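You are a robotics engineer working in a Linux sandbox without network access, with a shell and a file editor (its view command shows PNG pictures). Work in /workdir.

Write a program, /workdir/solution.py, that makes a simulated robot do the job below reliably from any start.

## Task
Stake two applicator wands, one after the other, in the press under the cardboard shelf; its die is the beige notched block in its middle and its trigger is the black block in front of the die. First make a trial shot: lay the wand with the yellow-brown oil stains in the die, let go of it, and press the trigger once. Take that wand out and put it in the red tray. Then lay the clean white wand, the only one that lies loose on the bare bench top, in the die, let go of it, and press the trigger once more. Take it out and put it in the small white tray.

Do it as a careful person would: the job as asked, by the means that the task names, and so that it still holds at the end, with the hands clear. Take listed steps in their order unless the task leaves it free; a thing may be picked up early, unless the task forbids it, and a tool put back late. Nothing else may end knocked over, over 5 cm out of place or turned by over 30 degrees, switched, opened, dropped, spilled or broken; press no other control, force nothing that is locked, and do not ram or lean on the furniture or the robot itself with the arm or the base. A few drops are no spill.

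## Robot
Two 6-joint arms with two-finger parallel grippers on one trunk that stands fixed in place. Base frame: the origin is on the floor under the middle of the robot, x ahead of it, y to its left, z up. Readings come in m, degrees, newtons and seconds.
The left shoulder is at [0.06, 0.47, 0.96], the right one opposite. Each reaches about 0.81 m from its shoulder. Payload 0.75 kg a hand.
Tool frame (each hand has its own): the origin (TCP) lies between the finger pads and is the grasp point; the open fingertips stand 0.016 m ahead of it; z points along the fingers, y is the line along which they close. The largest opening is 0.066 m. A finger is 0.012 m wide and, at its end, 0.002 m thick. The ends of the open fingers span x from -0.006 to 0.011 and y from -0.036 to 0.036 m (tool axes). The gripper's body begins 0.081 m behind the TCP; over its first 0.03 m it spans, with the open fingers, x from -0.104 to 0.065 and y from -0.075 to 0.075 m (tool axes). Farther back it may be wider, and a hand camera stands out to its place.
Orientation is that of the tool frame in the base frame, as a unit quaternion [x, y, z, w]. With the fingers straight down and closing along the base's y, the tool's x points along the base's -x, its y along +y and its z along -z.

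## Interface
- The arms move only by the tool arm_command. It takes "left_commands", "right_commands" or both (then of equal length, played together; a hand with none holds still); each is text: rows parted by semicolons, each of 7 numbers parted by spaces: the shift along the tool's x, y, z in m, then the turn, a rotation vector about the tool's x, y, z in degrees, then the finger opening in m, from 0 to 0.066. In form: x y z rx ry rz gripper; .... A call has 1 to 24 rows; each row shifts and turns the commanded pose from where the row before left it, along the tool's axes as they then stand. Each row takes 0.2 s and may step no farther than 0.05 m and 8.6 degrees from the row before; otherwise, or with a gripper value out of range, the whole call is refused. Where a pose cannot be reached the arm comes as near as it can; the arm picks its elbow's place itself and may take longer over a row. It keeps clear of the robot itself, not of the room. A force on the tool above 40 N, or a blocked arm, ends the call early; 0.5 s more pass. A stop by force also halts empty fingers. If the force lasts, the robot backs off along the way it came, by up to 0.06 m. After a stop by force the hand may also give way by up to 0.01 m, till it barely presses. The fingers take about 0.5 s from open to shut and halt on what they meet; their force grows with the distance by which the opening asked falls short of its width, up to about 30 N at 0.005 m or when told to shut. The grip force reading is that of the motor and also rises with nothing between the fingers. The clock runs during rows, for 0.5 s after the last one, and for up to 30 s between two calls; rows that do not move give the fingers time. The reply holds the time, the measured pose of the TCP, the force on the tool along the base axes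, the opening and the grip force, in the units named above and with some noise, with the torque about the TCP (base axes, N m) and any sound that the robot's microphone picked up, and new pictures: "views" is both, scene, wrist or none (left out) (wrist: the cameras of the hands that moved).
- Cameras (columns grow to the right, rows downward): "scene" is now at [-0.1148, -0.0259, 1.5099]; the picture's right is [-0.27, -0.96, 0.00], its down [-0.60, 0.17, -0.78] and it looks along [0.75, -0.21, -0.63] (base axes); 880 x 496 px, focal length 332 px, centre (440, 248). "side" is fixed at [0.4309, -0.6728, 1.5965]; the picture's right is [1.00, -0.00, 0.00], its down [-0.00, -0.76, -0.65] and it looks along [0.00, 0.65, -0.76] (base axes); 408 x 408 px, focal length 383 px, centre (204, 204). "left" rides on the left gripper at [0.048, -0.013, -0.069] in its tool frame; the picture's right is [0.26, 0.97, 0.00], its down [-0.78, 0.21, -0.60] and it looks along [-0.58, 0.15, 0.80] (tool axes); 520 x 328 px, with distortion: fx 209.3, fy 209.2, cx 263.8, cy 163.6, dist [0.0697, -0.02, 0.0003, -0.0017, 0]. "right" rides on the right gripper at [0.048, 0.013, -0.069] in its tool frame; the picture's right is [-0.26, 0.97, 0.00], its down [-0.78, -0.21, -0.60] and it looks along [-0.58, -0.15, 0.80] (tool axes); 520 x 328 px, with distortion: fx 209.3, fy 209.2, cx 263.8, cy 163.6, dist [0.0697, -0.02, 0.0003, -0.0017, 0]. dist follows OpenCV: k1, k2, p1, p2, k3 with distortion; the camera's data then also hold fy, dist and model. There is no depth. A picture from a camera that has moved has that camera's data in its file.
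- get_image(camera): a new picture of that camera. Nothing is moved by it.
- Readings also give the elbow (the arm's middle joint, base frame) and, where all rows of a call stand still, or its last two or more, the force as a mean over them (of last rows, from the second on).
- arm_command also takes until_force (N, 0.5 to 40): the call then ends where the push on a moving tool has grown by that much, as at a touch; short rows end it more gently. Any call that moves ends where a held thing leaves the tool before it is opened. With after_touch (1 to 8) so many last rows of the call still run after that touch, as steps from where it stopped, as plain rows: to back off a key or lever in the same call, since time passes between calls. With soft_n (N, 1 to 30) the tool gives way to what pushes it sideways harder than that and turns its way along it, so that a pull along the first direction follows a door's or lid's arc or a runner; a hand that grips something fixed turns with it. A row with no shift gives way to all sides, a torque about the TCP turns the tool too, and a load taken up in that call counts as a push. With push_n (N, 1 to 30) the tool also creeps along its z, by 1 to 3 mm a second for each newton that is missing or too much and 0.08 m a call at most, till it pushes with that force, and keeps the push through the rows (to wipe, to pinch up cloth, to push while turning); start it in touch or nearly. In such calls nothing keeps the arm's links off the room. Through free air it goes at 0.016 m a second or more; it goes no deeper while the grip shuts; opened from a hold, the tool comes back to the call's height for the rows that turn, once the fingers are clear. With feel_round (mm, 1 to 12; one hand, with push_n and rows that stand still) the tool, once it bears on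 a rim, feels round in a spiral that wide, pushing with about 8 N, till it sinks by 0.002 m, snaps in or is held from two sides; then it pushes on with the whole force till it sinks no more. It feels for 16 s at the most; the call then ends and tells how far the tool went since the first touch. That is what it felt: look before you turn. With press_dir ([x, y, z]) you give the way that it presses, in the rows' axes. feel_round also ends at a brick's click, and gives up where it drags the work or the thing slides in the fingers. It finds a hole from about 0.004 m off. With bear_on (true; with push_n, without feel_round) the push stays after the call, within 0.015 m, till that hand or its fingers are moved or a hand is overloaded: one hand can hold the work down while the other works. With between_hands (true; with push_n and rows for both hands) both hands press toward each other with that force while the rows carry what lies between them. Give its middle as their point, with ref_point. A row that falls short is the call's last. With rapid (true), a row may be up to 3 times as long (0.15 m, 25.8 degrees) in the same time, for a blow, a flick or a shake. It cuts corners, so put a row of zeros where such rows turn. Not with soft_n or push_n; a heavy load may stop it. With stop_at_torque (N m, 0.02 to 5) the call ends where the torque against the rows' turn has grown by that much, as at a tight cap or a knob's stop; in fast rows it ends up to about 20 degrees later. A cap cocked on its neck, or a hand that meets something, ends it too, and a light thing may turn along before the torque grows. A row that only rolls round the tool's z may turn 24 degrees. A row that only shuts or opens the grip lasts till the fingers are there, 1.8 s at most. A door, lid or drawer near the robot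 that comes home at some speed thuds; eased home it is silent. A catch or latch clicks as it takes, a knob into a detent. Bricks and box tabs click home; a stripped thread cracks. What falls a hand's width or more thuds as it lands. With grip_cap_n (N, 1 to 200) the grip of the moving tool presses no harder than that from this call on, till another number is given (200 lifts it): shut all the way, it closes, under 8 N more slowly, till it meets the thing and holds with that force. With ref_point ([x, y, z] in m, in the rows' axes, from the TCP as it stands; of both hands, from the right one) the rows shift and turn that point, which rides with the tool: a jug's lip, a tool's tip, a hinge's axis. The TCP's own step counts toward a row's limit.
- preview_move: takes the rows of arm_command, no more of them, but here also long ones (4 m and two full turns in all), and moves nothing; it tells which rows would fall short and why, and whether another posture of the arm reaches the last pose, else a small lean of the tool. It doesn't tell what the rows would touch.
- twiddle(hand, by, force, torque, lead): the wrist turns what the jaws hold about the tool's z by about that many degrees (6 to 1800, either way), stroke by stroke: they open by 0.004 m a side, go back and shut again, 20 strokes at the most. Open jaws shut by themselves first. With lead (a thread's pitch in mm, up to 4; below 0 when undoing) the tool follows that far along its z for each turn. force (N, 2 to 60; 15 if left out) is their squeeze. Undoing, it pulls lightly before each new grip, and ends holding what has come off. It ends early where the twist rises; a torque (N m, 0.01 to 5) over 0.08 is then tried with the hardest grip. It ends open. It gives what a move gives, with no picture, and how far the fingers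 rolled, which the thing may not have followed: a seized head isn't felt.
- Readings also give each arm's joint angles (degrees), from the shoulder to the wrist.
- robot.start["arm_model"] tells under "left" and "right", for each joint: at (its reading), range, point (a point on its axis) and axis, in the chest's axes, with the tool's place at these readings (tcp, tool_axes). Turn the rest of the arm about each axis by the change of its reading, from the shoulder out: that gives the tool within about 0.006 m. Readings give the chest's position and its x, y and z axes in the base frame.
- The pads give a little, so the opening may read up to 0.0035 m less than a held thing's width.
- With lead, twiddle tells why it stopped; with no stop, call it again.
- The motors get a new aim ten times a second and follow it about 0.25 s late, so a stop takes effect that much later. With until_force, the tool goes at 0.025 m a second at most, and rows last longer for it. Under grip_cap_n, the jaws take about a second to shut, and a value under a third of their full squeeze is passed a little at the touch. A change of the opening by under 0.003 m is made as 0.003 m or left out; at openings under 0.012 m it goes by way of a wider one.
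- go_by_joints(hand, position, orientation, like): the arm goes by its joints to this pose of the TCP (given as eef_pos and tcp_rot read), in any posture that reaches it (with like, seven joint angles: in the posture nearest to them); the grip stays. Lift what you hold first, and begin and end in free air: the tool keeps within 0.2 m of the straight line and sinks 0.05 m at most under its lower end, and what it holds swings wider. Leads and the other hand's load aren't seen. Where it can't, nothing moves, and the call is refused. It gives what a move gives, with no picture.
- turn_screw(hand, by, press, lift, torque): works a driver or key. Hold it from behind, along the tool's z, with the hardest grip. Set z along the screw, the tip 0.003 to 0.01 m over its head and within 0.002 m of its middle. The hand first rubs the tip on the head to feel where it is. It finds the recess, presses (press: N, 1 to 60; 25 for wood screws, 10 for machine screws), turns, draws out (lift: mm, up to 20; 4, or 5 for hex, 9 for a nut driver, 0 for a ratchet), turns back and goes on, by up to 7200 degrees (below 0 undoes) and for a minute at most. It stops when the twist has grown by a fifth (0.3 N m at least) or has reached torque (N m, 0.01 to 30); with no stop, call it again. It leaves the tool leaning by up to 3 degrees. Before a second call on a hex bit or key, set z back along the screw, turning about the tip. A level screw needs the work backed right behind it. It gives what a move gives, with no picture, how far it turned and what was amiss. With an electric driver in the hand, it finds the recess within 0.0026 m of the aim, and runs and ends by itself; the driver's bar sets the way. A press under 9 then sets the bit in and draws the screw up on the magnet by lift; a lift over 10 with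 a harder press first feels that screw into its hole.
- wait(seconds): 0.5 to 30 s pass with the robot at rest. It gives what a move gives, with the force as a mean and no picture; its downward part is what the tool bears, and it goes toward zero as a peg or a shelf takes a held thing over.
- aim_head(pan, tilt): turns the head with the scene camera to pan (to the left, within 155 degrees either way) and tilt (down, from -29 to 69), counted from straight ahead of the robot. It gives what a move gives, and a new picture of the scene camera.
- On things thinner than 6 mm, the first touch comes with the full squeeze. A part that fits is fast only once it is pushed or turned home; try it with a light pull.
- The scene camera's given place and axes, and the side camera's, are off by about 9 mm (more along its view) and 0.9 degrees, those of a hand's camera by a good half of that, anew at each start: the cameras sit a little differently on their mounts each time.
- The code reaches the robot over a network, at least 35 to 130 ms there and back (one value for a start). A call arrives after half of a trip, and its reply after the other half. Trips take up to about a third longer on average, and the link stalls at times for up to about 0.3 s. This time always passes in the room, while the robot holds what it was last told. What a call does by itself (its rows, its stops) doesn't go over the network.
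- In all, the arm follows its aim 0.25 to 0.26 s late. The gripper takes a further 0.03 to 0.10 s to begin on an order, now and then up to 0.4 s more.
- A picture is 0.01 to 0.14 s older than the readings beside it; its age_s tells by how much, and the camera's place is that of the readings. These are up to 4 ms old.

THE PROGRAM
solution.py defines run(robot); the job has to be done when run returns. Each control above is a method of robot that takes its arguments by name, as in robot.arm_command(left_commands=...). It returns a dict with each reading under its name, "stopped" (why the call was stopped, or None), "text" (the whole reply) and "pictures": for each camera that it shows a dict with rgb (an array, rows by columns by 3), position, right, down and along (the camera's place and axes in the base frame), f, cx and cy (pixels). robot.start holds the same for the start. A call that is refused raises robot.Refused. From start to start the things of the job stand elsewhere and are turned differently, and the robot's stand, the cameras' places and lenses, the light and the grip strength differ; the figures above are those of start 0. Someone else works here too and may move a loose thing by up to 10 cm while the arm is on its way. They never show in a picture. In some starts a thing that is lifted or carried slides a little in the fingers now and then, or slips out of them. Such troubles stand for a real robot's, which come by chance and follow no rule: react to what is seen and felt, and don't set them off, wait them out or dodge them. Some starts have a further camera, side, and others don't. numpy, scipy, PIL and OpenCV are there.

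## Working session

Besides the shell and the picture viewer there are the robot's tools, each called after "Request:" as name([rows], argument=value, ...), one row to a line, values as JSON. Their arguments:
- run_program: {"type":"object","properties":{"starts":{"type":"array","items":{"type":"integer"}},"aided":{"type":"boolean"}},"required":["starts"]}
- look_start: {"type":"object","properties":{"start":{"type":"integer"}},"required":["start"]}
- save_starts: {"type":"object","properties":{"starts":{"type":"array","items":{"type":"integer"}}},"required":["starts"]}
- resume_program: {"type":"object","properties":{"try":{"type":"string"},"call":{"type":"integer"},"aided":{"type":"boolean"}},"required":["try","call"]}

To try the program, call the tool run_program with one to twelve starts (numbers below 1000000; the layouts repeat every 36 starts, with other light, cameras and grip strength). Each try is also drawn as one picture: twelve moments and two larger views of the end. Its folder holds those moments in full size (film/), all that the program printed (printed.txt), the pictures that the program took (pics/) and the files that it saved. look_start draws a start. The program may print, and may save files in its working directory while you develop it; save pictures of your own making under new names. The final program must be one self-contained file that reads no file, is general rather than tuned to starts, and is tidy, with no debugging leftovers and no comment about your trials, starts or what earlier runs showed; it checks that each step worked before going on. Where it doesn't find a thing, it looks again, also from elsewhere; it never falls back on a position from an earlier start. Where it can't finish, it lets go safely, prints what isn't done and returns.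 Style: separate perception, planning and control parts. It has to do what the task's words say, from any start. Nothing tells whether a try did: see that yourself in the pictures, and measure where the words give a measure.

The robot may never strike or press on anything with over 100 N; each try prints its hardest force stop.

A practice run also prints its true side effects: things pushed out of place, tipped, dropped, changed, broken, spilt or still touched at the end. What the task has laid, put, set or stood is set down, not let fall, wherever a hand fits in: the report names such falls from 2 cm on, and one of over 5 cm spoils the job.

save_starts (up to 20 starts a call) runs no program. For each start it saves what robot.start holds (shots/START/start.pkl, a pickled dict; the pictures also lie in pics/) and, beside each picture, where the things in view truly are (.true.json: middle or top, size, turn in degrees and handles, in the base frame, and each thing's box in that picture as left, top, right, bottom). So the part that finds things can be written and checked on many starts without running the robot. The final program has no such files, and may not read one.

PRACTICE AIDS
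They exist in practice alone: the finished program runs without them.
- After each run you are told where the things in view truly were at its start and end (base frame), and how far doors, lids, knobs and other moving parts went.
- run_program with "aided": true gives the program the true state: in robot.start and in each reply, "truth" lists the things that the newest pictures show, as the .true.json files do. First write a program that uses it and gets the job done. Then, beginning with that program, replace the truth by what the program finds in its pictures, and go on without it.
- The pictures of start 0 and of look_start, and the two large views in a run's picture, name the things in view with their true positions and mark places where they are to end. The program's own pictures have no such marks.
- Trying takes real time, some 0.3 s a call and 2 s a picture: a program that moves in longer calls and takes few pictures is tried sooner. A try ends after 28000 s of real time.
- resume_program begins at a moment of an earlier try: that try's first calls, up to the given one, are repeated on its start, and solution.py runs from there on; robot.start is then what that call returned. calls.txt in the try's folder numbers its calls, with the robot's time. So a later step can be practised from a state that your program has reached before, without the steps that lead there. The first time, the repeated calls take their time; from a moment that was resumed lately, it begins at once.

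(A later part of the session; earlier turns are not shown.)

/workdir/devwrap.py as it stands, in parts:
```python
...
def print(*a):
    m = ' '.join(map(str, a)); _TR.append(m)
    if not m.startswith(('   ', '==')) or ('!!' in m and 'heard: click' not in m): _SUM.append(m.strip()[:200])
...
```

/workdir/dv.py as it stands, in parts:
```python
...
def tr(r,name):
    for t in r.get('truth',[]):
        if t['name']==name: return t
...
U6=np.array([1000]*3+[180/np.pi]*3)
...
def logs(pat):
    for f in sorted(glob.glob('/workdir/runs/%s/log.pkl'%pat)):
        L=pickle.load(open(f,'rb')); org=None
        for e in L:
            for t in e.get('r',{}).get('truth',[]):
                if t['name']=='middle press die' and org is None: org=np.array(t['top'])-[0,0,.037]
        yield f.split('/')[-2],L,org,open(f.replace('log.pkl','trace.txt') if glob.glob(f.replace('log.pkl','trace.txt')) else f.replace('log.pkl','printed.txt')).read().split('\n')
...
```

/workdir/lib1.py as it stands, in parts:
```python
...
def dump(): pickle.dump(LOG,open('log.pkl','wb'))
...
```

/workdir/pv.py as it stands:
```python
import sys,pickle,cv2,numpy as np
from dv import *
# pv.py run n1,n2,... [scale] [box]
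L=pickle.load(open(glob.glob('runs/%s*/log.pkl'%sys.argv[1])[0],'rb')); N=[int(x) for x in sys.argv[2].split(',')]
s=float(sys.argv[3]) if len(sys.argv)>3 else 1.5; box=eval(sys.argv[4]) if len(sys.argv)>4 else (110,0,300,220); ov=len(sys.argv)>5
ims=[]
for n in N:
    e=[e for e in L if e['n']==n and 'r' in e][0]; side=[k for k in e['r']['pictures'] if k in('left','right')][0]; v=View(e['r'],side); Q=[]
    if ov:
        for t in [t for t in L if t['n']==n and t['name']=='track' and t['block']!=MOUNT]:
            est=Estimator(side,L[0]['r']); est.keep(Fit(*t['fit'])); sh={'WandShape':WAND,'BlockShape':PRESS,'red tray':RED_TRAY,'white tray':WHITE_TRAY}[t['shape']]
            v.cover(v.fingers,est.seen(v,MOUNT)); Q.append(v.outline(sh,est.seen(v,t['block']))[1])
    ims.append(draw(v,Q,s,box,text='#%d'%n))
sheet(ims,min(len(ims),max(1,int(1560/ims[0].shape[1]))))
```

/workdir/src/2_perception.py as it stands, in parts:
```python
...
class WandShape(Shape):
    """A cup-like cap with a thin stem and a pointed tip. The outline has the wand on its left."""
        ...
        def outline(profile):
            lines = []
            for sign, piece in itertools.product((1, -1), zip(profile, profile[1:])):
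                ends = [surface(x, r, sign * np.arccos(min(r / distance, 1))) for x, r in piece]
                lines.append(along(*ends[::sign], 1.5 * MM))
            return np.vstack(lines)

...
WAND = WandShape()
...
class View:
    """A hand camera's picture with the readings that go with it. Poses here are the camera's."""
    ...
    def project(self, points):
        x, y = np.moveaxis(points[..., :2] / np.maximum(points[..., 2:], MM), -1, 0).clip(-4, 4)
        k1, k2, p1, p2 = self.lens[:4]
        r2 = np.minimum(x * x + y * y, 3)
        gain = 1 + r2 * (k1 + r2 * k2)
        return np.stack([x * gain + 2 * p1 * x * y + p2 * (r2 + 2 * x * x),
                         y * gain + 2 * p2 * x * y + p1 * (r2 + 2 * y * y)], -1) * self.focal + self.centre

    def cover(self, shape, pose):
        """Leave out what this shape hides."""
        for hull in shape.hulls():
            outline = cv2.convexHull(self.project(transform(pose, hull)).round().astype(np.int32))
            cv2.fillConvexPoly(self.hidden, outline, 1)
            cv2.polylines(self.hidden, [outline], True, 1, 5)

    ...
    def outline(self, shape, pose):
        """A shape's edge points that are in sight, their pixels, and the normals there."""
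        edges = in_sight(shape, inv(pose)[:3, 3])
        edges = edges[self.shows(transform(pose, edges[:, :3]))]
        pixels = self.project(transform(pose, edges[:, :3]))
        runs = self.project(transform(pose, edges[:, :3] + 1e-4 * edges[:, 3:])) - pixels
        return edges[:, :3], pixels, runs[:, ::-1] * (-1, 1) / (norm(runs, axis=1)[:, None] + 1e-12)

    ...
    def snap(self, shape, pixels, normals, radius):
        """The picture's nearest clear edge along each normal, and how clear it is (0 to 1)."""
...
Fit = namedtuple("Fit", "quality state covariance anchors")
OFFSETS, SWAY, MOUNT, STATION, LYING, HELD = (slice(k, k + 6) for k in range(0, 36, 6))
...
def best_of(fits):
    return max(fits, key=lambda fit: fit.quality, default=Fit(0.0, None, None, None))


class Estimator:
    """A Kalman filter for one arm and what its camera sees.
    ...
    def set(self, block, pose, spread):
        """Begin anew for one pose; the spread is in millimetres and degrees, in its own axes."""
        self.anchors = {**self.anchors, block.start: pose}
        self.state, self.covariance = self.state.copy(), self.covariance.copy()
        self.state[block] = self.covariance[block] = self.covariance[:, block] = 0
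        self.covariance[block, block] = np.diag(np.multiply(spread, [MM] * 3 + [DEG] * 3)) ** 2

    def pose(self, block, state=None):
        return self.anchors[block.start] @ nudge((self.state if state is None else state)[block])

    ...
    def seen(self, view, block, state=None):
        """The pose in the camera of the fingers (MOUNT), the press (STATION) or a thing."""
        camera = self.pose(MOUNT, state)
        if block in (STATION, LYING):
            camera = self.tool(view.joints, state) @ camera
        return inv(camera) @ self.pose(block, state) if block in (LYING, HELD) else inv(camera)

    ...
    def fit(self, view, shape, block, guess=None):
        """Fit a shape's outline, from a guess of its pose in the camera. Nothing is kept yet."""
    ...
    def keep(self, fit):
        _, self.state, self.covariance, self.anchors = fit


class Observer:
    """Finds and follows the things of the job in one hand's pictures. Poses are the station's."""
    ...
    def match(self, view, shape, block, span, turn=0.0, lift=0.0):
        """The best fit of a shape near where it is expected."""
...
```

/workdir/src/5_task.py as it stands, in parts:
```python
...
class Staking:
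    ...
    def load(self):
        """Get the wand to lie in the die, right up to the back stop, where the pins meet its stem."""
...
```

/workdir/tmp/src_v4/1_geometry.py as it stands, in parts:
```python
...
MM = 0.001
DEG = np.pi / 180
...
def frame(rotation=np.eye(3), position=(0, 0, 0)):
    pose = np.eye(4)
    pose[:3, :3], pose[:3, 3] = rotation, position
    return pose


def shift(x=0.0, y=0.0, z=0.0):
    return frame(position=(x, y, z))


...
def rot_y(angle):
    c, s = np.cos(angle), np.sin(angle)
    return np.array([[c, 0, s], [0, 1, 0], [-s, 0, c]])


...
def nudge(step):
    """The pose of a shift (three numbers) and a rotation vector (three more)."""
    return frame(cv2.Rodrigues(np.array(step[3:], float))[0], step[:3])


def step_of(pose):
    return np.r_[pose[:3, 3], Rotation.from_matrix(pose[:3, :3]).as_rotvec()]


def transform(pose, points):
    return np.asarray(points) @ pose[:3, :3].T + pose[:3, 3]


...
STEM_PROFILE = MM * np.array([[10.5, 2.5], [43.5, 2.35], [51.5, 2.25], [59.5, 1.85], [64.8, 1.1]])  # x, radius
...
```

```bash
cd /workdir; python3 - <<'E'
import glob,re
tot=0
for f in sorted(glob.glob('runs/0[23]*/trace.txt')):
    T=open(f).read().split('\n'); sec=''
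    for a,b in zip(T,T[1:]):
        if a.startswith('=='): sec=a
        m,k=[re.match(r'\s+#(\d+) held q([\d.]+) .* d(-?[\d.]+)\)(.*tilt (\d+))?',x) for x in (a,b)]
        if m and k and m.group(1)==k.group(1):
            tot+=1
            if float(m.group(2))>max(float(k.group(2))+.13,.6): print(f[5:-10],sec[3:],'#'+m.group(1),'slid q',m.group(2),'d',m.group(3),'| firm q',k.group(2),'d',k.group(3),'| true',m.group(5))
print(tot)
E
python3 pv.py 030_start41008 241,243,251 3 "(180,40,170,200)" 1
```

```text
020_start36 right lay_in_die #51 #54 slid q 0.68 d -3.2 | firm q 0.54 d 2.1 | true 91
020_start36 right find_tray #98 #102 slid q 0.89 d 1.5 | firm q 0.59 d 9.9 | true 99
020_start36 left find_tray #219 #223 slid q 0.79 d -10.2 | firm q 0.62 d -2.9 | true 86
020_start40 right take_loose #36 #53 slid q 0.88 d -0.7 | firm q 0.64 d 7.2 | true 96
020_start40 right lay_in_die #53 #71 slid q 0.78 d -1.6 | firm q 0.62 d 1.3 | true 90
020_start40 right find_tray #101 #105 slid q 0.85 d -5.9 | firm q 0.62 d 0.8 | true 91
020_start40 left lay_in_die #166 #176 slid q 0.93 d 0.8 | firm q 0.67 d 2.1 | true 90
020_start40 left lay_in_die #166 #180 slid q 0.88 d -0.5 | firm q 0.74 d 0.7 | true 90
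020_start40 left lay_in_die #166 #182 slid q 0.90 d -1.2 | firm q 0.73 d 0.5 | true 90
020_start41 right find_tray #97 #101 slid q 0.83 d 10.1 | firm q 0.63 d 20.2 | true 110
020_start41 left take_loose #121 #136 slid q 0.81 d -4.1 | firm q 0.49 d -0.9 | true 90
020_start41 left find_tray #212 #225 slid q 0.66 d 11.9 | firm q 0.51 d 19.8 | true 110
020_start47 right find_tray #96 #100 slid q 0.93 d 12.1 | firm q 0.67 d 20.2 | true 110
020_start64 right take_loose #37 #52 slid q 0.78 d -5.2 | firm q 0.64 d -0.1 | true 90
020_start64 right lay_in_die #52 #60 slid q 0.94 d 0.9 | firm q 0.79 d 2.2 | true 93
020_start64 right take_from_die #88 #100 slid q 0.79 d -1.7 | firm q 0.63 d 1.1 | true 91
020_start64 right find_tray #100 #104 slid q 0.83 d 3.6 | firm q 0.56 d 10.2 | true 100
020_start64 left take_loose #141 #155 slid q 0.84 d -1.3 | firm q 0.66 d -0.9 | true 89
020_start64 left lay_in_die #180 #182 slid q 0.87 d -6.9 | firm q 0.59 d 2.0 | true 91
020_start64 left take_from_die #216 #228 slid q 0.87 d -9.1 | firm q 0.47 d 1.0 | true 90
020_start64 left find_tray #228 #231 slid q 0.65 d -4.7 | firm q 0.43 d -12.4 | true 87
020_start64 left find_tray #228 #237 slid q 0.92 d -21.6 | firm q 0.56 d -12.1 | true 80
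020_start64 left find_tray #228 #244 slid q 0.74 d 7.7 | firm q 0.55 d 0.1 | true 99
020_start67 right take_loose #35 #51 slid q 0.81 d -8.6 | firm q 0.66 d 0.6 | true 89
020_start67 right lay_in_die #51 #53 slid q 0.61 d -4.9 | firm q 0.44 d 2.6 | true 91
020_start67 left find_tray #217 #221 slid q 0.91 d -11.3 | firm q 0.66 d -3.1 | true 88
021_start1001 right find_tray #101 #105 slid q 0.83 d -9.9 | firm q 0.62 d 0.4 | true 90
021_start1001 left take_loose #128 #144 slid q 0.78 d -3.9 | firm q 0.53 d -1.0 | true 89
021_start1001 left take_from_die #207 #219 slid q 0.98 d -9.0 | firm q 0.74 d 0.8 | true 90
021_start1001 left find_tray #219 #225 slid q 0.67 d 14.8 | firm q 0.52 d 0.6 | true 100
021_start10010 right take_loose #37 #54 slid q 0.87 d -1.1 | firm q 0.63 d 0.2 | true 94
021_start10010 right lay_in_die #54 #68 slid q 0.84 d 1.9 | firm q 0.64 d 2.3 | true 88
021_start10010 left lay_in_die #176 #178 slid q 0.91 d -2.2 | firm q 0.68 d 1.8 | true 92
021_start2002 right take_from_die #89 #101 slid q 0.74 d -6.2 | firm q 0.59 d 0.6 | true 89
021_start2002 right find_tray #101 #105 slid q 0.80 d 14.2 | firm q 0.61 d 20.2 | true 109
021_start2002 left lay_in_die #171 #173 slid q 0.91 d -3.7 | firm q 0.63 d 2.0 | true 87
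021_start2002 left lay_in_die #171 #175 slid q 0.92 d 2.0 | firm q 0.78 d 1.9 | true 93
021_start2002 left lay_in_die #171 #180 slid q 0.92 d -0.4 | firm q 0.78 d 1.7 | true 93
021_start2002 left lay_in_die #171 #183 slid q 0.79 d 3.7 | firm q 0.65 d 2.0 | true 93
021_start3003 right take_loose #38 #55 slid q 0.79 d -9.0 | firm q 0.64 d 0.1 | true 90
021_start3003 right find_tray #101 #105 slid q 0.89 d -9.5 | firm q 0.67 d 0.4 | true 90
021_start5005 right find_tray #101 #105 slid q 0.93 d -5.3 | firm q 0.65 d 0.4 | true 91
021_start5005 left take_loose #127 #143 slid q 0.71 d -1.9 | firm q 0.55 d -0.6 | true 90
021_start5005 left lay_in_die #170 #172 slid q 0.83 d -4.3 | firm q 0.58 d 2.2 | true 95
021_start5005 left take_from_die #210 #221 slid q 0.84 d -10.3 | firm q 0.52 d 1.0 | true 91
021_start6006 right take_loose #14 #30 slid q 0.73 d -5.8 | firm q 0.47 d 0.1 | true 90
021_start6006 right take_loose #41 #57 slid q 0.79 d -6.1 | firm q 0.56 d 0.1 | true 90
021_start6006 right lay_in_die #57 #69 slid q 0.65 d 6.0 | firm q 0.49 d 1.7 | true 93
021_start6006 right lay_in_die #57 #71 slid q 0.68 d 3.4 | firm q 0.45 d 1.6 | true 92
021_start6006 right find_tray #108 #110 slid q 0.84 d -11.4 | firm q 0.64 d -2.8 | true 87
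021_start6006 right find_tray #108 #112 slid q 0.84 d 11.5 | firm q 0.64 d 20.6 | true 111
021_start6006 left take_loose #134 #149 slid q 0.81 d -1.4 | firm q 0.67 d -1.5 | true 89
021_start6006 left lay_in_die #176 #179 slid q 0.88 d -3.8 | firm q 0.72 d 2.1 | true 92
021_start6006 left find_tray #225 #227 slid q 0.78 d 5.2 | firm q 0.58 d -2.6 | true 94
021_start7007 right take_loose #38 #55 slid q 0.85 d -6.6 | firm q 0.65 d 0.0 | true 90
021_start7007 right find_tray #103 #105 slid q 0.84 d -10.5 | firm q 0.70 d -3.1 | true 86
021_start7007 right find_tray #103 #107 slid q 0.89 d -10.1 | firm q 0.67 d -0.3 | true 89
021_start7007 left take_loose #129 #146 slid q 0.74 d -0.1 | firm q 0.56 d -0.9 | true 95
021_start7007 left lay_in_die #173 #175 slid q 0.88 d -4.3 | firm q 0.62 d 2.0 | true 92
021_start7007 left lay_in_die #173 #182 slid q 0.88 d 3.7 | firm q 0.70 d 1.9 | true 96
021_start7007 left take_from_die #215 #228 slid q 0.86 d -12.8 | firm q 0.61 d 0.4 | true 90
021_start8008 right take_loose #14 #32 slid q 0.76 d -7.0 | firm q 0.56 d -0.4 | true 90
021_start8008 right take_loose #39 #57 slid q 0.74 d 0.2 | firm q 0.60 d 6.6 | true 96
021_start8008 right find_tray #107 #111 slid q 0.93 d 10.5 | firm q 0.62 d 20.3 | true 110
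021_start8008 left lay_in_die #177 #179 slid q 0.90 d -4.6 | firm q 0.58 d 1.9 | true 92
021_start9009 right find_tray #103 #107 slid q 0.87 d -0.4 | firm q 0.62 d 9.7 | true 99
021_start9009 left take_loose #129 #145 slid q 0.81 d -5.6 | firm q 0.50 d -0.6 | true 90
021_start9009 left lay_in_die #173 #176 slid q 0.92 d -7.3 | firm q 0.64 d 1.8 | true 90
021_start9009 left find_tray #228 #232 slid q 0.77 d 5.0 | firm q 0.58 d -0.0 | true 89
023_start10010 right take_loose #39 #61 slid q 0.83 d -4.1 | firm q 0.67 d 0.0 | true 90
023_start10010 right find_tray #108 #112 slid q 0.93 d 12.7 | firm q 0.67 d 20.6 | true 110
023_start2002 right lay_in_die #57 #59 slid q 0.72 d 5.6 | firm q 0.46 d 5.3 | true 96
023_start40 right lay_in_die #55 #59 slid q 0.62 d 4.0 | firm q 0.46 d 4.8 | true 95
023_start40 right take_from_die #87 #103 slid q 0.64 d -3.8 | firm q 0.48 d 1.3 | true 90
023_start40 left take_from_die #216 #230 slid q 0.91 d -10.0 | firm q 0.68 d 0.8 | true 90
023_start40 left find_tray #230 #232 slid q 0.67 d -5.2 | firm q 0.49 d -13.7 | true 86
023_start47 right find_tray #106 #110 slid q 0.95 d 11.7 | firm q 0.61 d 20.0 | true 110
023_start47 left take_from_die #220 #233 slid q 0.74 d -0.3 | firm q 0.58 d 2.8 | true 91
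023_start67 right take_loose #39 #60 slid q 0.88 d -5.5 | firm q 0.43 d 0.1 | true 91
023_start67 right take_from_die #96 #110 slid q 0.64 d -3.8 | firm q 0.50 d 1.0 | true 91
023_start67 right find_tray #110 #116 slid q 0.88 d 8.4 | firm q 0.60 d 19.2 | true 109
023_start67 left take_loose #140 #157 slid q 0.74 d -5.1 | firm q 0.57 d -1.0 | true 90
024_start20011 right take_loose #38 #56 slid q 0.81 d -1.5 | firm q 0.65 d -0.2 | true None
024_start20011 right find_tray #109 #115 slid q 0.92 d 10.5 | firm q 0.68 d 20.2 | true None
024_start20011 left take_loose #140 #157 slid q 0.84 d -5.1 | firm q 0.46 d -0.5 | true None
024_start20011 left lay_in_die #190 #192 slid q 0.83 d 2.4 | firm q 0.69 d 4.6 | true None
024_start20102 right find_tray #107 #111 slid q 0.82 d 12.1 | firm q 0.61 d 20.0 | true None
024_start20102 left take_loose #133 #150 slid q 0.79 d -4.6 | firm q 0.60 d -1.2 | true None
024_start20203 right find_tray #99 #103 slid q 0.71 d 15.8 | firm q 0.57 d 20.4 | true None
024_start20304 right find_tray #102 #106 slid q 0.89 d -9.9 | firm q 0.64 d 0.2 | true None
024_start20304 left take_loose #158 #179 slid q 0.67 d 2.0 | firm q 0.49 d 6.9 | true None
024_start20304 left lay_in_die #179 #181 slid q 0.88 d -6.4 | firm q 0.52 d 5.0 | true None
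024_start20304 left take_from_die #216 #232 slid q 0.91 d -9.6 | firm q 0.66 d 0.5 | true None
024_start20405 right find_tray #104 #108 slid q 0.89 d 0.8 | firm q 0.58 d 10.0 | true None
024_start20506 right take_from_die #92 #105 slid q 0.66 d -0.2 | firm q 0.49 d 1.2 | true None
024_start20506 right find_tray #105 #109 slid q 0.79 d 14.6 | firm q 0.61 d 20.3 | true None
025_start20011 right take_loose #43 #61 slid q 0.81 d -1.0 | firm q 0.55 d 0.5 | true 91
025_start20011 left take_loose #147 #166 slid q 0.78 d -3.4 | firm q 0.46 d -0.9 | true 90
025_start20011 left take_loose #179 #199 slid q 0.86 d 2.2 | firm q 0.67 d 0.4 | true 92
025_start20011 left lay_in_die #199 #201 slid q 0.87 d 6.1 | firm q 0.62 d 4.6 | true 96
025_start47 right take_loose #45 #66 slid q 0.73 d 2.3 | firm q 0.58 d 7.8 | true 97
025_start47 right find_tray #130 #134 slid q 0.91 d 11.9 | firm q 0.65 d 20.7 | true 110
025_start49 right take_loose #45 #71 slid q 0.79 d -4.4 | firm q 0.53 d 0.0 | true 90
025_start49 right find_tray #128 #132 slid q 0.89 d -0.3 | firm q 0.60 d 10.5 | true 102
025_start69 right take_loose #42 #60 slid q 0.84 d 2.5 | firm q 0.68 d -0.0 | true 91
025_start69 right find_tray #117 #121 slid q 0.81 d -9.2 | firm q 0.66 d 0.1 | true 90
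025_start69 left lay_in_die #197 #199 slid q 0.82 d -5.5 | firm q 0.56 d 5.3 | true 89
025_start69 left find_tray #253 #259 slid q 0.75 d 4.4 | firm q 0.52 d 0.4 | true 90
026_start30024 right lay_in_die #61 #64 slid q 0.71 d 3.2 | firm q 0.51 d 4.5 | true 94
026_start30024 right take_from_die #107 #121 slid q 0.77 d -5.2 | firm q 0.57 d 0.4 | true 90
026_start30024 right find_tray #121 #125 slid q 0.77 d -13.8 | firm q 0.56 d -0.3 | true 89
026_start30026 right take_loose #14 #33 slid q 0.70 d -6.3 | firm q 0.56 d 0.2 | true 90
026_start30026 right take_loose #43 #65 slid q 0.87 d -4.2 | firm q 0.62 d -0.2 | true 90
026_start30026 right lay_in_die #65 #69 slid q 0.65 d 8.5 | firm q 0.50 d 5.2 | true 99
026_start30026 right find_tray #118 #122 slid q 0.92 d 11.2 | firm q 0.63 d 20.2 | true 110
026_start30028 right take_loose #41 #60 slid q 0.82 d -3.8 | firm q 0.61 d 0.3 | true 90
026_start30028 right lay_in_die #60 #72 slid q 0.86 d 5.1 | firm q 0.64 d 4.8 | true 92
026_start30028 right find_tray #120 #130 slid q 0.82 d -6.0 | firm q 0.62 d 1.0 | true 91
026_start30028 left lay_in_die #204 #207 slid q 0.81 d -5.1 | firm q 0.51 d 4.9 | true 94
026_start30028 left lay_in_die #204 #213 slid q 0.75 d 9.6 | firm q 0.58 d 5.2 | true 105
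026_start30028 left take_from_die #250 #264 slid q 0.78 d -6.8 | firm q 0.55 d -0.4 | true 90
026_start30028 left find_tray #264 #266 slid q 0.71 d -4.2 | firm q 0.31 d -9.4 | true 87
026_start30037 right find_tray #125 #129 slid q 0.87 d 5.4 | firm q 0.62 d 10.2 | true 101
026_start30038 right take_loose #42 #60 slid q 0.75 d -2.6 | firm q 0.52 d -0.2 | true 90
026_start30038 right find_tray #115 #119 slid q 0.88 d 12.3 | firm q 0.60 d 19.9 | true 109
026_start30038 left lay_in_die #194 #196 slid q 0.95 d 1.7 | firm q 0.76 d 4.9 | true 95
026_start30038 left lay_in_die #194 #205 slid q 0.89 d 4.8 | firm q 0.74 d 5.9 | true 97
026_start30042 left take_loose #165 #184 slid q 0.80 d -4.4 | firm q 0.44 d -0.1 | true 90
026_start30046 right take_from_die #100 #115 slid q 0.70 d -5.0 | firm q 0.46 d 0.0 | true 90
026_start30046 right find_tray #115 #117 slid q 0.71 d -2.1 | firm q 0.57 d -8.0 | true 87
026_start30046 left lay_in_die #194 #196 slid q 0.79 d -1.7 | firm q 0.58 d 5.1 | true 90
026_start30052 left take_from_die #235 #249 slid q 0.93 d -5.6 | firm q 0.69 d 0.3 | true 90
026_start30058 left lay_in_die #207 #209 slid q 0.88 d -4.5 | firm q 0.55 d 4.8 | true 95
026_start30058 left lay_in_die #207 #217 slid q 0.90 d 11.0 | firm q 0.75 d 4.8 | true 104
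026_start30058 left lay_in_die #207 #221 slid q 0.86 d 11.4 | firm q 0.72 d 5.2 | true 99
028_start30032 right take_loose #44 #63 slid q 0.70 d -5.5 | firm q 0.55 d 0.2 | true 90
028_start30032 right lay_in_die #63 #65 slid q 0.64 d -1.1 | firm q 0.46 d 4.8 | true 95
028_start30032 right find_tray #118 #122 slid q 0.83 d -9.1 | firm q 0.62 d 0.7 | true 91
028_start30032 left lay_in_die #214 #216 slid q 0.80 d 2.8 | firm q 0.58 d 5.1 | true 95
028_start30032 left take_from_die #254 #269 slid q 0.81 d -8.3 | firm q 0.58 d 0.1 | true 89
028_start30032 left find_tray #269 #271 slid q 0.88 d -0.7 | firm q 0.71 d -11.8 | true 86
028_start30032 left find_tray #269 #275 slid q 0.75 d 8.4 | firm q 0.54 d 0.1 | true 98
028_start30042 right take_loose #44 #62 slid q 0.85 d -11.1 | firm q 0.54 d 0.6 | true 91
028_start30042 right take_from_die #108 #124 slid q 0.74 d -4.9 | firm q 0.60 d 0.2 | true 90
028_start30042 right find_tray #124 #126 slid q 0.75 d -5.1 | firm q 0.61 d -2.9 | true 86
028_start30042 right find_tray #124 #128 slid q 0.66 d 8.7 | firm q 0.50 d 10.7 | true 100
028_start40001 right take_loose #43 #63 slid q 0.70 d 5.9 | firm q 0.51 d -0.2 | true 96
028_start40001 right lay_in_die #63 #66 slid q 0.77 d 11.3 | firm q 0.54 d 5.0 | true 102
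028_start40001 right find_tray #123 #127 slid q 0.93 d 15.1 | firm q 0.72 d 20.4 | true 111
028_start40001 left take_loose #152 #170 slid q 0.80 d -0.5 | firm q 0.59 d -0.8 | true 90
028_start40001 left take_from_die #246 #260 slid q 0.90 d -5.8 | firm q 0.75 d -0.1 | true 90
028_start40014 right take_loose #42 #61 slid q 0.85 d -2.8 | firm q 0.58 d -0.0 | true 91
028_start40014 right take_from_die #104 #119 slid q 0.84 d -3.2 | firm q 0.51 d 0.5 | true 90
028_start40014 left take_loose #151 #169 slid q 0.83 d -1.5 | firm q 0.56 d -0.4 | true 90
028_start40014 left lay_in_die #200 #203 slid q 0.81 d 4.4 | firm q 0.58 d 5.0 | true 97
029_start41004 right lay_in_die #93 #96 slid q 0.71 d 3.9 | firm q 0.57 d 4.8 | true 95
029_start41004 right take_from_die #136 #150 slid q 0.73 d -7.6 | firm q 0.51 d 0.7 | true 90
029_start41004 left take_loose #212 #273 slid q 0.77 d 0.1 | firm q 0.53 d 0.4 | true 91
029_start41004 left lay_in_die #324 #326 slid q 0.73 d 1.3 | firm q 0.53 d 4.8 | true 96
029_start41005 right lay_in_die #63 #75 slid q 0.82 d 8.1 | firm q 0.65 d 5.1 | true 98
029_start41005 right take_from_die #125 #140 slid q 0.73 d -8.3 | firm q 0.52 d 0.3 | true 90
029_start41005 left take_loose #197 #216 slid q 0.78 d -3.4 | firm q 0.60 d -0.1 | true 90
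029_start41005 left lay_in_die #248 #250 slid q 0.92 d 2.1 | firm q 0.75 d 4.6 | true 95
029_start41005 left take_from_die #291 #306 slid q 0.88 d -9.6 | firm q 0.70 d -0.1 | true 90
029_start41006 right take_loose #14 #31 slid q 0.79 d -5.4 | firm q 0.53 d 1.0 | true 91
029_start41006 right find_tray #143 #147 slid q 0.86 d 11.6 | firm q 0.59 d 20.8 | true 111
029_start41006 left lay_in_die #254 #256 slid q 0.88 d 1.0 | firm q 0.74 d 5.2 | true 95
029_start41007 right find_tray #157 #161 slid q 0.85 d 7.4 | firm q 0.61 d 20.6 | true 110
029_start41007 left take_loose #185 #204 slid q 0.73 d -3.9 | firm q 0.58 d -0.9 | true 89
029_start41007 left lay_in_die #238 #240 slid q 0.89 d -4.0 | firm q 0.50 d 5.1 | true 94
029_start41007 left take_from_die #278 #291 slid q 0.90 d -6.5 | firm q 0.71 d 0.2 | true 90
029_start41008 right take_loose #14 #32 slid q 0.77 d -6.2 | firm q 0.55 d 1.0 | true 91
029_start41008 right take_loose #90 #109 slid q 0.85 d -4.4 | firm q 0.61 d -0.2 | true 90
029_start41008 right find_tray #158 #160 slid q 0.87 d -15.6 | firm q 0.68 d -9.7 | true 82
029_start41008 right find_tray #158 #162 slid q 0.87 d -9.3 | firm q 0.59 d 0.6 | true 93
029_start41008 left lay_in_die #274 #276 slid q 0.86 d -8.7 | firm q 0.53 d 4.5 | true 94
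029_start41008 left lay_in_die #274 #278 slid q 0.88 d 9.7 | firm q 0.72 d 4.7 | true 108
029_start41008 left lay_in_die #274 #284 slid q 0.82 d 13.3 | firm q 0.65 d 4.9 | true 107
029_start41008 left take_from_die #315 #329 slid q 0.86 d -5.3 | firm q 0.69 d 0.3 | true 95
029_start41009 right take_from_die #107 #124 slid q 0.68 d -3.2 | firm q 0.50 d 0.2 | true 90
029_start41009 left take_loose #244 #263 slid q 0.80 d -4.0 | firm q 0.52 d -0.2 | true 91
029_start41009 left lay_in_die #297 #299 slid q 0.79 d 1.6 | firm q 0.65 d 4.3 | true 95
029_start41009 left take_from_die #361 #379 slid q 0.81 d -11.7 | firm q 0.63 d 0.1 | true 89
030_start41008 right take_loose #62 #79 slid q 0.88 d -7.6 | firm q 0.55 d -0.8 | true 90
030_start41008 right lay_in_die #79 #91 slid q 0.81 d 4.3 | firm q 0.64 d 4.9 | true 98
030_start41008 left lay_in_die #239 #243 slid q 0.82 d -6.2 | firm q 0.55 d 4.7 | true 95
030_start41008 left lay_in_die #239 #259 slid q 0.87 d -1.7 | firm q 0.71 d 2.4 | true 91
030_start41008 left take_from_die #272 #294 slid q 0.90 d -22.4 | firm q 0.73 d -12.4 | true 78
030_start41008 left take_from_die #338 #353 slid q 0.82 d -10.7 | firm q 0.54 d -0.0 | true 90
030_start41010 right take_loose #43 #62 slid q 0.82 d -3.7 | firm q 0.67 d -0.5 | true 89
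030_start41010 right find_tray #119 #123 slid q 0.94 d 10.8 | firm q 0.60 d 20.2 | true 110
030_start41010 left take_loose #147 #168 slid q 0.72 d -1.3 | firm q 0.49 d 0.1 | true 91
030_start41011 right take_loose #14 #34 slid q 0.77 d -6.3 | firm q 0.54 d 0.3 | true 90
030_start41011 right take_loose #46 #69 slid q 0.73 d 5.4 | firm q 0.59 d 6.9 | true 94
030_start41011 right lay_in_die #69 #71 slid q 0.73 d -2.4 | firm q 0.55 d 5.1 | true 92
030_start41011 right lay_in_die #69 #73 slid q 0.78 d 1.5 | firm q 0.62 d 5.0 | true 92
030_start41011 right lay_in_die #69 #77 slid q 0.84 d -0.5 | firm q 0.70 d 5.0 | true 93
030_start41011 right take_loose #140 #161 slid q 0.71 d -4.6 | firm q 0.55 d 0.7 | true 90
030_start41011 right find_tray #161 #165 slid q 0.82 d 6.5 | firm q 0.53 d 20.7 | true 111
030_start41011 left take_loose #189 #210 slid q 0.67 d -2.5 | firm q 0.52 d -0.5 | true 89
030_start41013 right lay_in_die #70 #76 slid q 0.81 d 1.2 | firm q 0.62 d 5.0 | true 93
030_start41013 right lay_in_die #70 #82 slid q 0.87 d 1.8 | firm q 0.70 d 5.3 | true 94
030_start41013 left take_loose #155 #180 slid q 0.79 d -7.2 | firm q 0.46 d -0.7 | true 89
030_start41013 left lay_in_die #214 #216 slid q 0.89 d 1.7 | firm q 0.68 d 5.1 | true 94
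030_start41013 left take_from_die #256 #271 slid q 0.91 d -5.9 | firm q 0.73 d 0.5 | true 90
030_start41015 right take_loose #43 #63 slid q 0.79 d -2.7 | firm q 0.60 d 0.9 | true 91
030_start41015 right take_loose #133 #153 slid q 0.68 d -10.8 | firm q 0.44 d -0.0 | true 87
1063
```

View /workdir/tmp/m1.png

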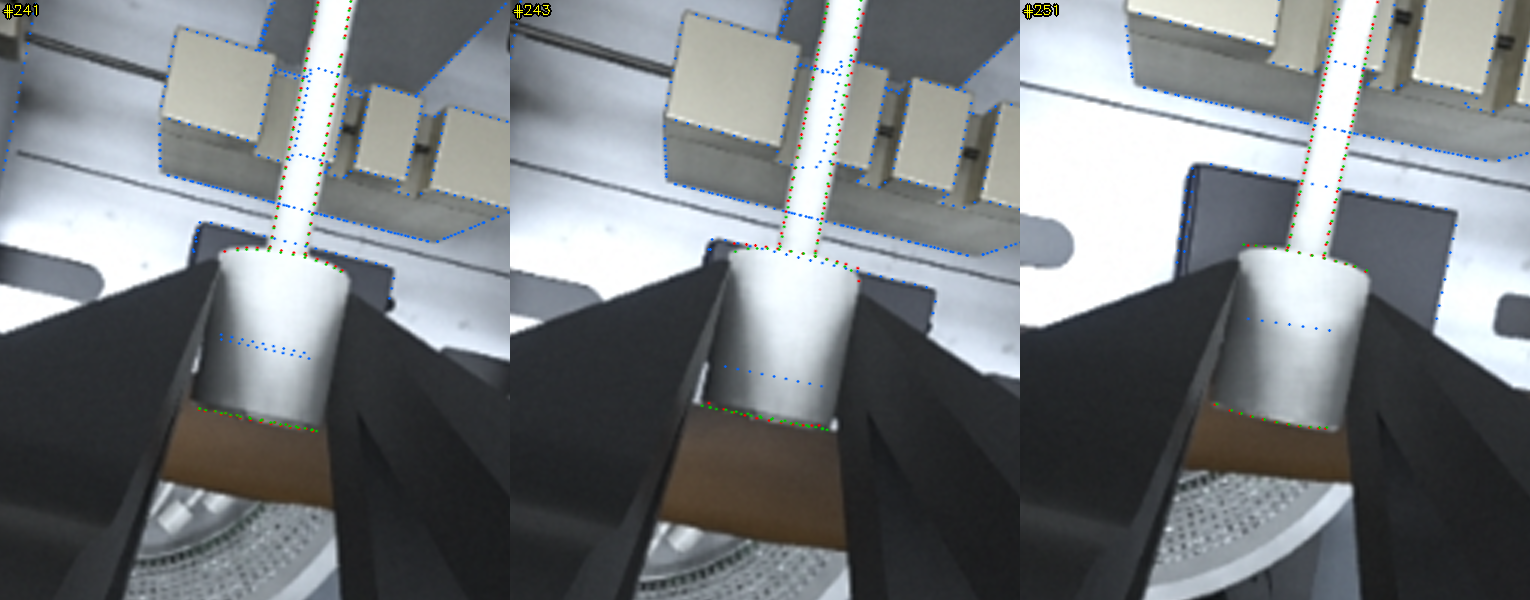

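```bash
cd /workdir; cat > t57.py <<'E'
from dv import *
# all held pictures with the estimator before the slid fit
out=[]
for name,L,org,T in logs(sys.argv[1]):
    if org is None: continue
    R={e['n']:e['r'] for e in L if 'r' in e}; seen=set(); k=0; last=False
    for t in L:
        if t['name']!='track': continue
        if not t['holding']: k=0; continue
        if t['block']!=HELD or t['n'] in seen: continue
        seen.add(t['n']); r=R[t['n']]; side=t['side']
        w=tr(r,'oil-stained wand' if side=='right' else 'applicator wand')
        if k==0: first=t['before']
        rr={a:b for a,b in r.items() if a.startswith(side)}; rr['pictures']={side:r['pictures'][side]}
        out.append(dict(name=name,n=t['n'],side=side,k=k,before=t['before'],first=first,r=rr,st={a:(b if a!='pictures' else {side:{c:d for c,d in b[side].items() if c!='rgb'}}) for a,b in L[0]['r'].items() if a.startswith(side) or a=='pictures'},true=None if w is None else (np.array(w['centre'])-org,w['tilt']-90))); k+=1
pickle.dump(out,open('tmp/held.pkl','wb')); print(len(out))
E
python3 t57.py "0[23][0568-9]*"; cat > t58.py <<'E'
from dv import *
D=pickle.load(open('tmp/held.pkl','rb')); rows=[]
for o in D:
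    if o['name'][:3]<'025': continue
    est=Estimator(o['side'],o['st']); est.keep(Fit(*o['before'])); v=View(o['r'],o['side']); v.cover(v.fingers,est.seen(v,MOUNT))
    f=Fit(*o['first']); hold=f.anchors[HELD.start]@nudge(f.state[HELD])
    est.set(HELD,hold,(3,.3,.2,.1,.2,1)); fit=est.fit(v,WAND,HELD); est.keep(fit); pose=est.seen(v,HELD)
    pts,px,nm=v.outline(WAND,pose); sn,cl=v.snap(WAND,px,nm,3); res=((sn-px)*nm).sum(1); depth=transform(pose,pts)[:,2]
    centre=v.project(transform(pose,pts*[1,0,0])); sign=np.sign(((px-centre)*nm).sum(1))
    rows+=[(o['side']=='left',p[0]*1000,np.hypot(p[1],p[2])*1000,r*s,r*s*d/209*1000,v.rgb[int(c[1]),int(c[0])].mean()) for p,r,s,d,k,c in zip(pts,res,sign,depth,cl,centre.clip(0,327)) if k>.9]
A=np.array(rows)
for left in (0,1):
    print('left' if left else 'right')
    for a in range(11,66,5):
        m=(A[:,0]==left)&(A[:,1]>a)&(A[:,1]<=a+5)&(A[:,2]<4)&(A[:,2]>.5)
        if m.any(): print(a,m.sum(),'model r %.2f'%A[m,2].mean(),'px',np.percentile(A[m,3],[25,50,75]),'mm %.2f'%np.median(A[m,4]),'| dim %.2f bright %.2f'%(np.median(A[m&(A[:,5]<230),3]),np.median(A[m&(A[:,5]>250),3])))
E
python3 t58.py 2>/dev/null
```

```text
640
right
11 762 model r 2.48 px [0.5  0.75 1.25] mm 0.37 | dim 0.75 bright nan
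16 2003 model r 2.46 px [0.25 0.75 1.25] mm 0.29 | dim 0.75 bright nan
21 1541 model r 2.44 px [0.   0.25 0.75] mm 0.12 | dim 0.25 bright -0.37
26 1951 model r 2.42 px [-0.25  0.25  0.75] mm 0.12 | dim 0.25 bright nan
31 1461 model r 2.40 px [-0.25  0.25  1.  ] mm 0.12 | dim 0.25 bright nan
36 1989 model r 2.37 px [-0.25  0.25  1.  ] mm 0.11 | dim 0.25 bright nan
41 887 model r 2.35 px [0.   0.25 0.75] mm 0.12 | dim 0.25 bright 0.25
46 1726 model r 2.29 px [-0.25  0.    0.5 ] mm 0.00 | dim 0.00 bright 0.00
51 1140 model r 2.12 px [0.   0.25 0.75] mm 0.12 | dim 0.25 bright 0.25
56 879 model r 1.88 px [0.   0.25 0.75] mm 0.12 | dim 0.25 bright 0.25
61 254 model r 1.40 px [0.   0.25 1.  ] mm 0.12 | dim 0.25 bright 0.25
left
11 619 model r 2.48 px [-0.75  0.25  0.75] mm 0.10 | dim 0.25 bright -0.12
16 1774 model r 2.46 px [-0.5   0.25  0.75] mm 0.11 | dim 0.25 bright 0.00
21 1325 model r 2.44 px [-0.25  0.25  0.75] mm 0.13 | dim 0.50 bright 0.50
26 1791 model r 2.42 px [0.   0.5  0.75] mm 0.21 | dim 0.50 bright 0.25
31 1332 model r 2.40 px [0.   0.25 0.75] mm 0.12 | dim 0.50 bright 0.25
36 1767 model r 2.37 px [0.   0.25 0.75] mm 0.12 | dim 0.25 bright 0.25
41 891 model r 2.35 px [0.   0.25 0.5 ] mm 0.12 | dim 0.25 bright 0.25
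46 1713 model r 2.29 px [-0.25  0.25  0.5 ] mm 0.11 | dim 0.25 bright 0.25
51 1215 model r 2.12 px [0.25 0.5  1.  ] mm 0.26 | dim 0.50 bright 0.75
56 1016 model r 1.87 px [0.25 0.5  1.  ] mm 0.25 | dim 0.50 bright 0.50
61 467 model r 1.38 px [0.   0.5  0.75] mm 0.22 | dim 0.25 bright 0.50
```

```bash
cd /workdir; cat > t59.py <<'E'
from dv import *
D=[o for o in pickle.load(open('tmp/held.pkl','rb')) if o['name'][:3]>='025']
grow,tol=float(sys.argv[1]),float(sys.argv[2]); STEM_PROFILE[:,1]+=grow*MM; WandShape.tolerance=tol
SL=eval(sys.argv[3]) if len(sys.argv)>3 else (6,.5,3,.1,10,2); FI=eval(sys.argv[4]) if len(sys.argv)>4 else (3,.3,.2,.1,.2,1)
P={'none':np.eye(4),'d+20':frame(rot_y(20*DEG)),'d-20':frame(rot_y(-20*DEG)),'d+10':frame(rot_y(10*DEG)),'x8':shift(.008),'z4':shift(z=.004)}
res={k:[] for k in P}
for i,o in enumerate(D):
    est=Estimator(o['side'],o['st']); est.keep(Fit(*o['before'])); ob=Observer(est); v=View(o['r'],o['side']); v.cover(v.fingers,est.seen(v,MOUNT))
    if o['k']==0: f=Fit(*o['first']); hold=f.anchors[HELD.start]@nudge(f.state[HELD])
    for k,p in P.items():
        if k!='none' and i%5!=list(P).index(k)-1: continue
        est.set(HELD,hold@p,SL); s=ob.match(v,WAND,HELD,.012); est.keep(s); ds=step_of(inv(hold)@est.pose(HELD))*U6
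        est.set(HELD,hold@p,FI); f=ob.match(v,WAND,HELD,.006); est.keep(f); df=step_of(inv(hold)@est.pose(HELD))*U6
        res[k].append((s.quality,f.quality,ds[4],ds[0],ds[2],df[0],o['k']))
        if k=='none' and f.quality>.4: new=est.pose(HELD)
        elif k=='none': new=hold
    hold=new
print('grow',grow,'tol',tol)
for k,r in res.items():
    A=np.array(r); gap=A[:,0]-A[:,1]
    print('%5s n%d firm q'%(k,len(A)),np.percentile(A[:,1],[2,10,50,90]).round(2),'slid q',np.percentile(A[:,0],[10,50]).round(2),'gap>.2/.3/.4',[round(float(((gap>g)&(A[:,0]>.6)).mean()),3) for g in (.2,.3,.4)],'slid dip err',np.percentile(A[:,2],[10,50,90]).round(1))
E
(python3 t59.py 0 .8; python3 t59.py 0.13 .8) > tmp/a.txt & (python3 t59.py 0 1.3; python3 t59.py 0.13 1.3) > tmp/b.txt; wait; cat tmp/a.txt tmp/b.txt
```

```text
grow 0.0 tol 0.8
 none n490 firm q [0.44 0.52 0.67 0.83] slid q [0.61 0.77] gap>.2/.3/.4 [0.131, 0.033, 0.006] slid dip err [-7.1 -1.5  2.2]
 d+20 n98 firm q [0.31 0.33 0.43 0.54] slid q [0.41 0.56] gap>.2/.3/.4 [0.337, 0.204, 0.122] slid dip err [-0.9  6.7 22.1]
 d-20 n98 firm q [0.33 0.37 0.56 0.66] slid q [0.59 0.75] gap>.2/.3/.4 [0.48, 0.184, 0.061] slid dip err [-17.8  -9.6  -2. ]
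 d+10 n98 firm q [0.34 0.4  0.47 0.6 ] slid q [0.58 0.76] gap>.2/.3/.4 [0.673, 0.408, 0.122] slid dip err [-6.5  0.1  5.5]
   x8 n98 firm q [0.25 0.32 0.49 0.62] slid q [0.45 0.68] gap>.2/.3/.4 [0.418, 0.194, 0.031] slid dip err [-8.9 -2.2  3.9]
   z4 n98 firm q [0.43 0.48 0.64 0.8 ] slid q [0.63 0.76] gap>.2/.3/.4 [0.122, 0.031, 0.0] slid dip err [-5.9 -1.6  2.1]
grow 0.13 tol 0.8
 none n490 firm q [0.51 0.57 0.73 0.87] slid q [0.64 0.8 ] gap>.2/.3/.4 [0.065, 0.016, 0.004] slid dip err [-5.2 -0.6  2.2]
 d+20 n98 firm q [0.3  0.34 0.44 0.55] slid q [0.41 0.59] gap>.2/.3/.4 [0.327, 0.245, 0.112] slid dip err [-0.3  6.2 20.7]
 d-20 n98 firm q [0.26 0.37 0.52 0.63] slid q [0.59 0.76] gap>.2/.3/.4 [0.622, 0.316, 0.071] slid dip err [-16.1  -6.3  -0.8]
 d+10 n98 firm q [0.35 0.4  0.5  0.61] slid q [0.62 0.78] gap>.2/.3/.4 [0.643, 0.429, 0.194] slid dip err [-4.6  0.4  5.6]
   x8 n98 firm q [0.29 0.4  0.52 0.67] slid q [0.45 0.69] gap>.2/.3/.4 [0.439, 0.224, 0.041] slid dip err [-5.5 -1.   3.6]
   z4 n98 firm q [0.46 0.51 0.68 0.82] slid q [0.65 0.78] gap>.2/.3/.4 [0.082, 0.01, 0.0] slid dip err [-3.6 -0.8  2.4]
grow 0.0 tol 1.3
 none n490 firm q [0.57 0.65 0.84 0.93] slid q [0.74 0.89] gap>.2/.3/.4 [0.08, 0.018, 0.002] slid dip err [-7.  -1.3  2.2]
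 d+20 n98 firm q [0.38 0.4  0.53 0.65] slid q [0.48 0.67] gap>.2/.3/.4 [0.327, 0.194, 0.092] slid dip err [-1.1  6.8 21.3]
 d-20 n98 firm q [0.47 0.56 0.69 0.77] slid q [0.69 0.85] gap>.2/.3/.4 [0.327, 0.082, 0.031] slid dip err [-17.8  -9.4  -2. ]
 d+10 n98 firm q [0.43 0.48 0.59 0.72] slid q [0.71 0.88] gap>.2/.3/.4 [0.612, 0.367, 0.143] slid dip err [-6.4  0.1  4.1]
   x8 n98 firm q [0.32 0.39 0.59 0.77] slid q [0.54 0.8 ] gap>.2/.3/.4 [0.459, 0.214, 0.02] slid dip err [-8.9 -2.5  3.5]
   z4 n98 firm q [0.55 0.63 0.8  0.88] slid q [0.72 0.87] gap>.2/.3/.4 [0.041, 0.01, 0.0] slid dip err [-5.9 -1.5  2.1]
grow 0.13 tol 1.3
 none n490 firm q [0.64 0.74 0.86 0.94] slid q [0.77 0.89] gap>.2/.3/.4 [0.022, 0.0, 0.0] slid dip err [-5.2 -0.6  2.3]
 d+20 n98 firm q [0.39 0.41 0.54 0.65] slid q [0.5  0.74] gap>.2/.3/.4 [0.367, 0.214, 0.071] slid dip err [-0.3  6.1 20.2]
 d-20 n98 firm q [0.38 0.51 0.66 0.73] slid q [0.66 0.84] gap>.2/.3/.4 [0.52, 0.204, 0.02] slid dip err [-16.7  -6.2  -0.8]
 d+10 n98 firm q [0.45 0.49 0.63 0.75] slid q [0.76 0.88] gap>.2/.3/.4 [0.531, 0.296, 0.133] slid dip err [-5.   0.4  5.1]
   x8 n98 firm q [0.35 0.48 0.6  0.75] slid q [0.56 0.82] gap>.2/.3/.4 [0.418, 0.204, 0.041] slid dip err [-5.5 -1.   3.5]
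   z4 n98 firm q [0.54 0.63 0.77 0.87] slid q [0.76 0.87] gap>.2/.3/.4 [0.082, 0.01, 0.0] slid dip err [-3.5 -0.3  2.5]
```

```bash
cd /workdir; cat > t60.py <<'E'
from dv import *
D=[o for o in pickle.load(open('tmp/held.pkl','rb')) if o['name'][:3]>='025']
grow,tol=float(sys.argv[1]),float(sys.argv[2]); STEM_PROFILE[:,1]+=grow*MM; WandShape.tolerance=tol
FI=eval(sys.argv[3]); SL=eval(sys.argv[4])
P={'none':np.eye(4),'d+20':frame(rot_y(20*DEG)),'d-20':frame(rot_y(-20*DEG)),'d+10':frame(rot_y(10*DEG)),'d-10':frame(rot_y(-10*DEG)),'x6':shift(.006),'x-6':shift(-.006)}
H=[frame(rot_y(a*DEG)) for a in (-24,-12,12,24)]+[shift(x) for x in (-.007,.007)]
res={k:[] for k in P}
for i,o in enumerate(D):
    est=Estimator(o['side'],o['st']); est.keep(Fit(*o['before'])); ob=Observer(est); v=View(o['r'],o['side']); v.cover(v.fingers,est.seen(v,MOUNT))
    if o['k']==0: f=Fit(*o['first']); hold=f.anchors[HELD.start]@nudge(f.state[HELD])
    for k,p in P.items():
        if k!='none' and i%6!=list(P).index(k)-1: continue
        est.set(HELD,hold@p,FI); f=ob.match(v,WAND,HELD,.006); est.keep(f); df=step_of(inv(hold)@est.pose(HELD))*U6
        if k=='none': new=est.pose(HELD) if f.quality>.4 else hold
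        fits=[]
        if f.quality<.8:
          for h in H: est.set(HELD,hold@p@h,SL); fits.append(est.fit(v,WAND,HELD))
        s=best_of(fits+[f]); est.keep(s); ds=step_of(inv(hold)@est.pose(HELD))*U6
        res[k].append((s.quality,f.quality,ds[4],ds[0],df[4],df[0],o['k']))
    hold=new
print(sys.argv[1:])
for k,r in res.items():
    A=np.array(r); gap=A[:,0]-A[:,1]; m=(gap>.2)&(A[:,0]>.7); dip=np.where(m,A[:,2],A[:,4]); x=np.where(m,A[:,3],A[:,5])
    print('%5s n%d firm q'%(k,len(A)),np.percentile(A[:,1],[2,10,50,90]).round(2),'gap>.15/.2/.25',[round(float(((gap>g)&(A[:,0]>.7)).mean()),3) for g in (.15,.2,.25)],'dip err',np.percentile(dip,[1,10,50,90,99]).round(0),'x err',np.percentile(x,[1,10,50,90,99]).round(1))
E
(python3 t60.py 0.13 1.3 "(3,.3,.2,.1,.2,1)" "(3,.3,.5,.1,3,1)") > tmp/a.txt & (python3 t60.py 0.13 1.3 "(3,.3,.2,.1,.2,1)" "(3,.2,.5,.1,3,.5)") > tmp/b.txt; wait; cat tmp/a.txt tmp/b.txt
```

```text
['0.13', '1.3', '(3,.3,.2,.1,.2,1)', '(3,.3,.5,.1,3,1)']
 none n490 firm q [0.64 0.74 0.86 0.94] gap>.15/.2/.25 [0.027, 0.012, 0.006] dip err [-0. -0. -0.  0.  0.] x err [-1.6 -0.4 -0.   0.5  1.7]
 d+20 n82 firm q [0.38 0.41 0.53 0.64] gap>.15/.2/.25 [0.915, 0.866, 0.768] dip err [-6. -4.  0. 20. 20.] x err [-3.  -0.8 -0.   0.8  2. ]
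 d-20 n82 firm q [0.38 0.49 0.67 0.75] gap>.15/.2/.25 [0.793, 0.61, 0.366] dip err [-20. -20.  -4.   2.   4.] x err [-1.  -0.2  0.5  2.   2.5]
 d+10 n82 firm q [0.45 0.49 0.62 0.75] gap>.15/.2/.25 [0.744, 0.573, 0.476] dip err [-12.  -4.  -0.  10.  10.] x err [-2.1 -1.   0.1  1.   2.5]
 d-10 n82 firm q [0.53 0.68 0.8  0.91] gap>.15/.2/.25 [0.207, 0.085, 0.037] dip err [-10. -10. -10. -10.   2.] x err [-2.9 -0.1  0.8  1.5  2.5]
   x6 n81 firm q [0.51 0.57 0.81 0.94] gap>.15/.2/.25 [0.259, 0.198, 0.086] dip err [-3. -2. -0.  0.  3.] x err [-1.  -0.4  0.   0.7  6.2]
  x-6 n81 firm q [0.5  0.63 0.82 0.93] gap>.15/.2/.25 [0.16, 0.111, 0.074] dip err [-4. -0. -0.  0.  4.] x err [-6.7 -4.6 -0.   0.3  1.5]
['0.13', '1.3', '(3,.3,.2,.1,.2,1)', '(3,.2,.5,.1,3,.5)']
 none n490 firm q [0.64 0.74 0.86 0.94] gap>.15/.2/.25 [0.024, 0.008, 0.004] dip err [-0. -0. -0.  0.  0.] x err [-1.6 -0.4 -0.   0.5  1.7]
 d+20 n82 firm q [0.38 0.41 0.53 0.64] gap>.15/.2/.25 [0.902, 0.817, 0.744] dip err [-6. -3.  1. 20. 20.] x err [-3.  -0.8 -0.   0.7  2. ]
 d-20 n82 firm q [0.38 0.49 0.67 0.75] gap>.15/.2/.25 [0.805, 0.561, 0.341] dip err [-20. -20.  -5.   2.   3.] x err [-1.  -0.2  0.5  2.   2.5]
 d+10 n82 firm q [0.45 0.49 0.62 0.75] gap>.15/.2/.25 [0.768, 0.561, 0.439] dip err [-11.  -4.  -0.  10.  10.] x err [-2.1 -1.1  0.2  1.   2.2]
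 d-10 n82 firm q [0.53 0.68 0.8  0.91] gap>.15/.2/.25 [0.195, 0.098, 0.049] dip err [-10. -10. -10. -10.   2.] x err [-2.9 -0.1  0.8  1.5  2.5]
   x6 n81 firm q [0.51 0.57 0.81 0.94] gap>.15/.2/.25 [0.247, 0.21, 0.074] dip err [-4. -2. -0.  0.  3.] x err [-1.  -0.4  0.   0.7  6.2]
  x-6 n81 firm q [0.5  0.63 0.82 0.93] gap>.15/.2/.25 [0.16, 0.111, 0.062] dip err [-3. -0. -0.  0.  3.] x err [-6.7 -4.6 -0.   0.3  1.5]
```

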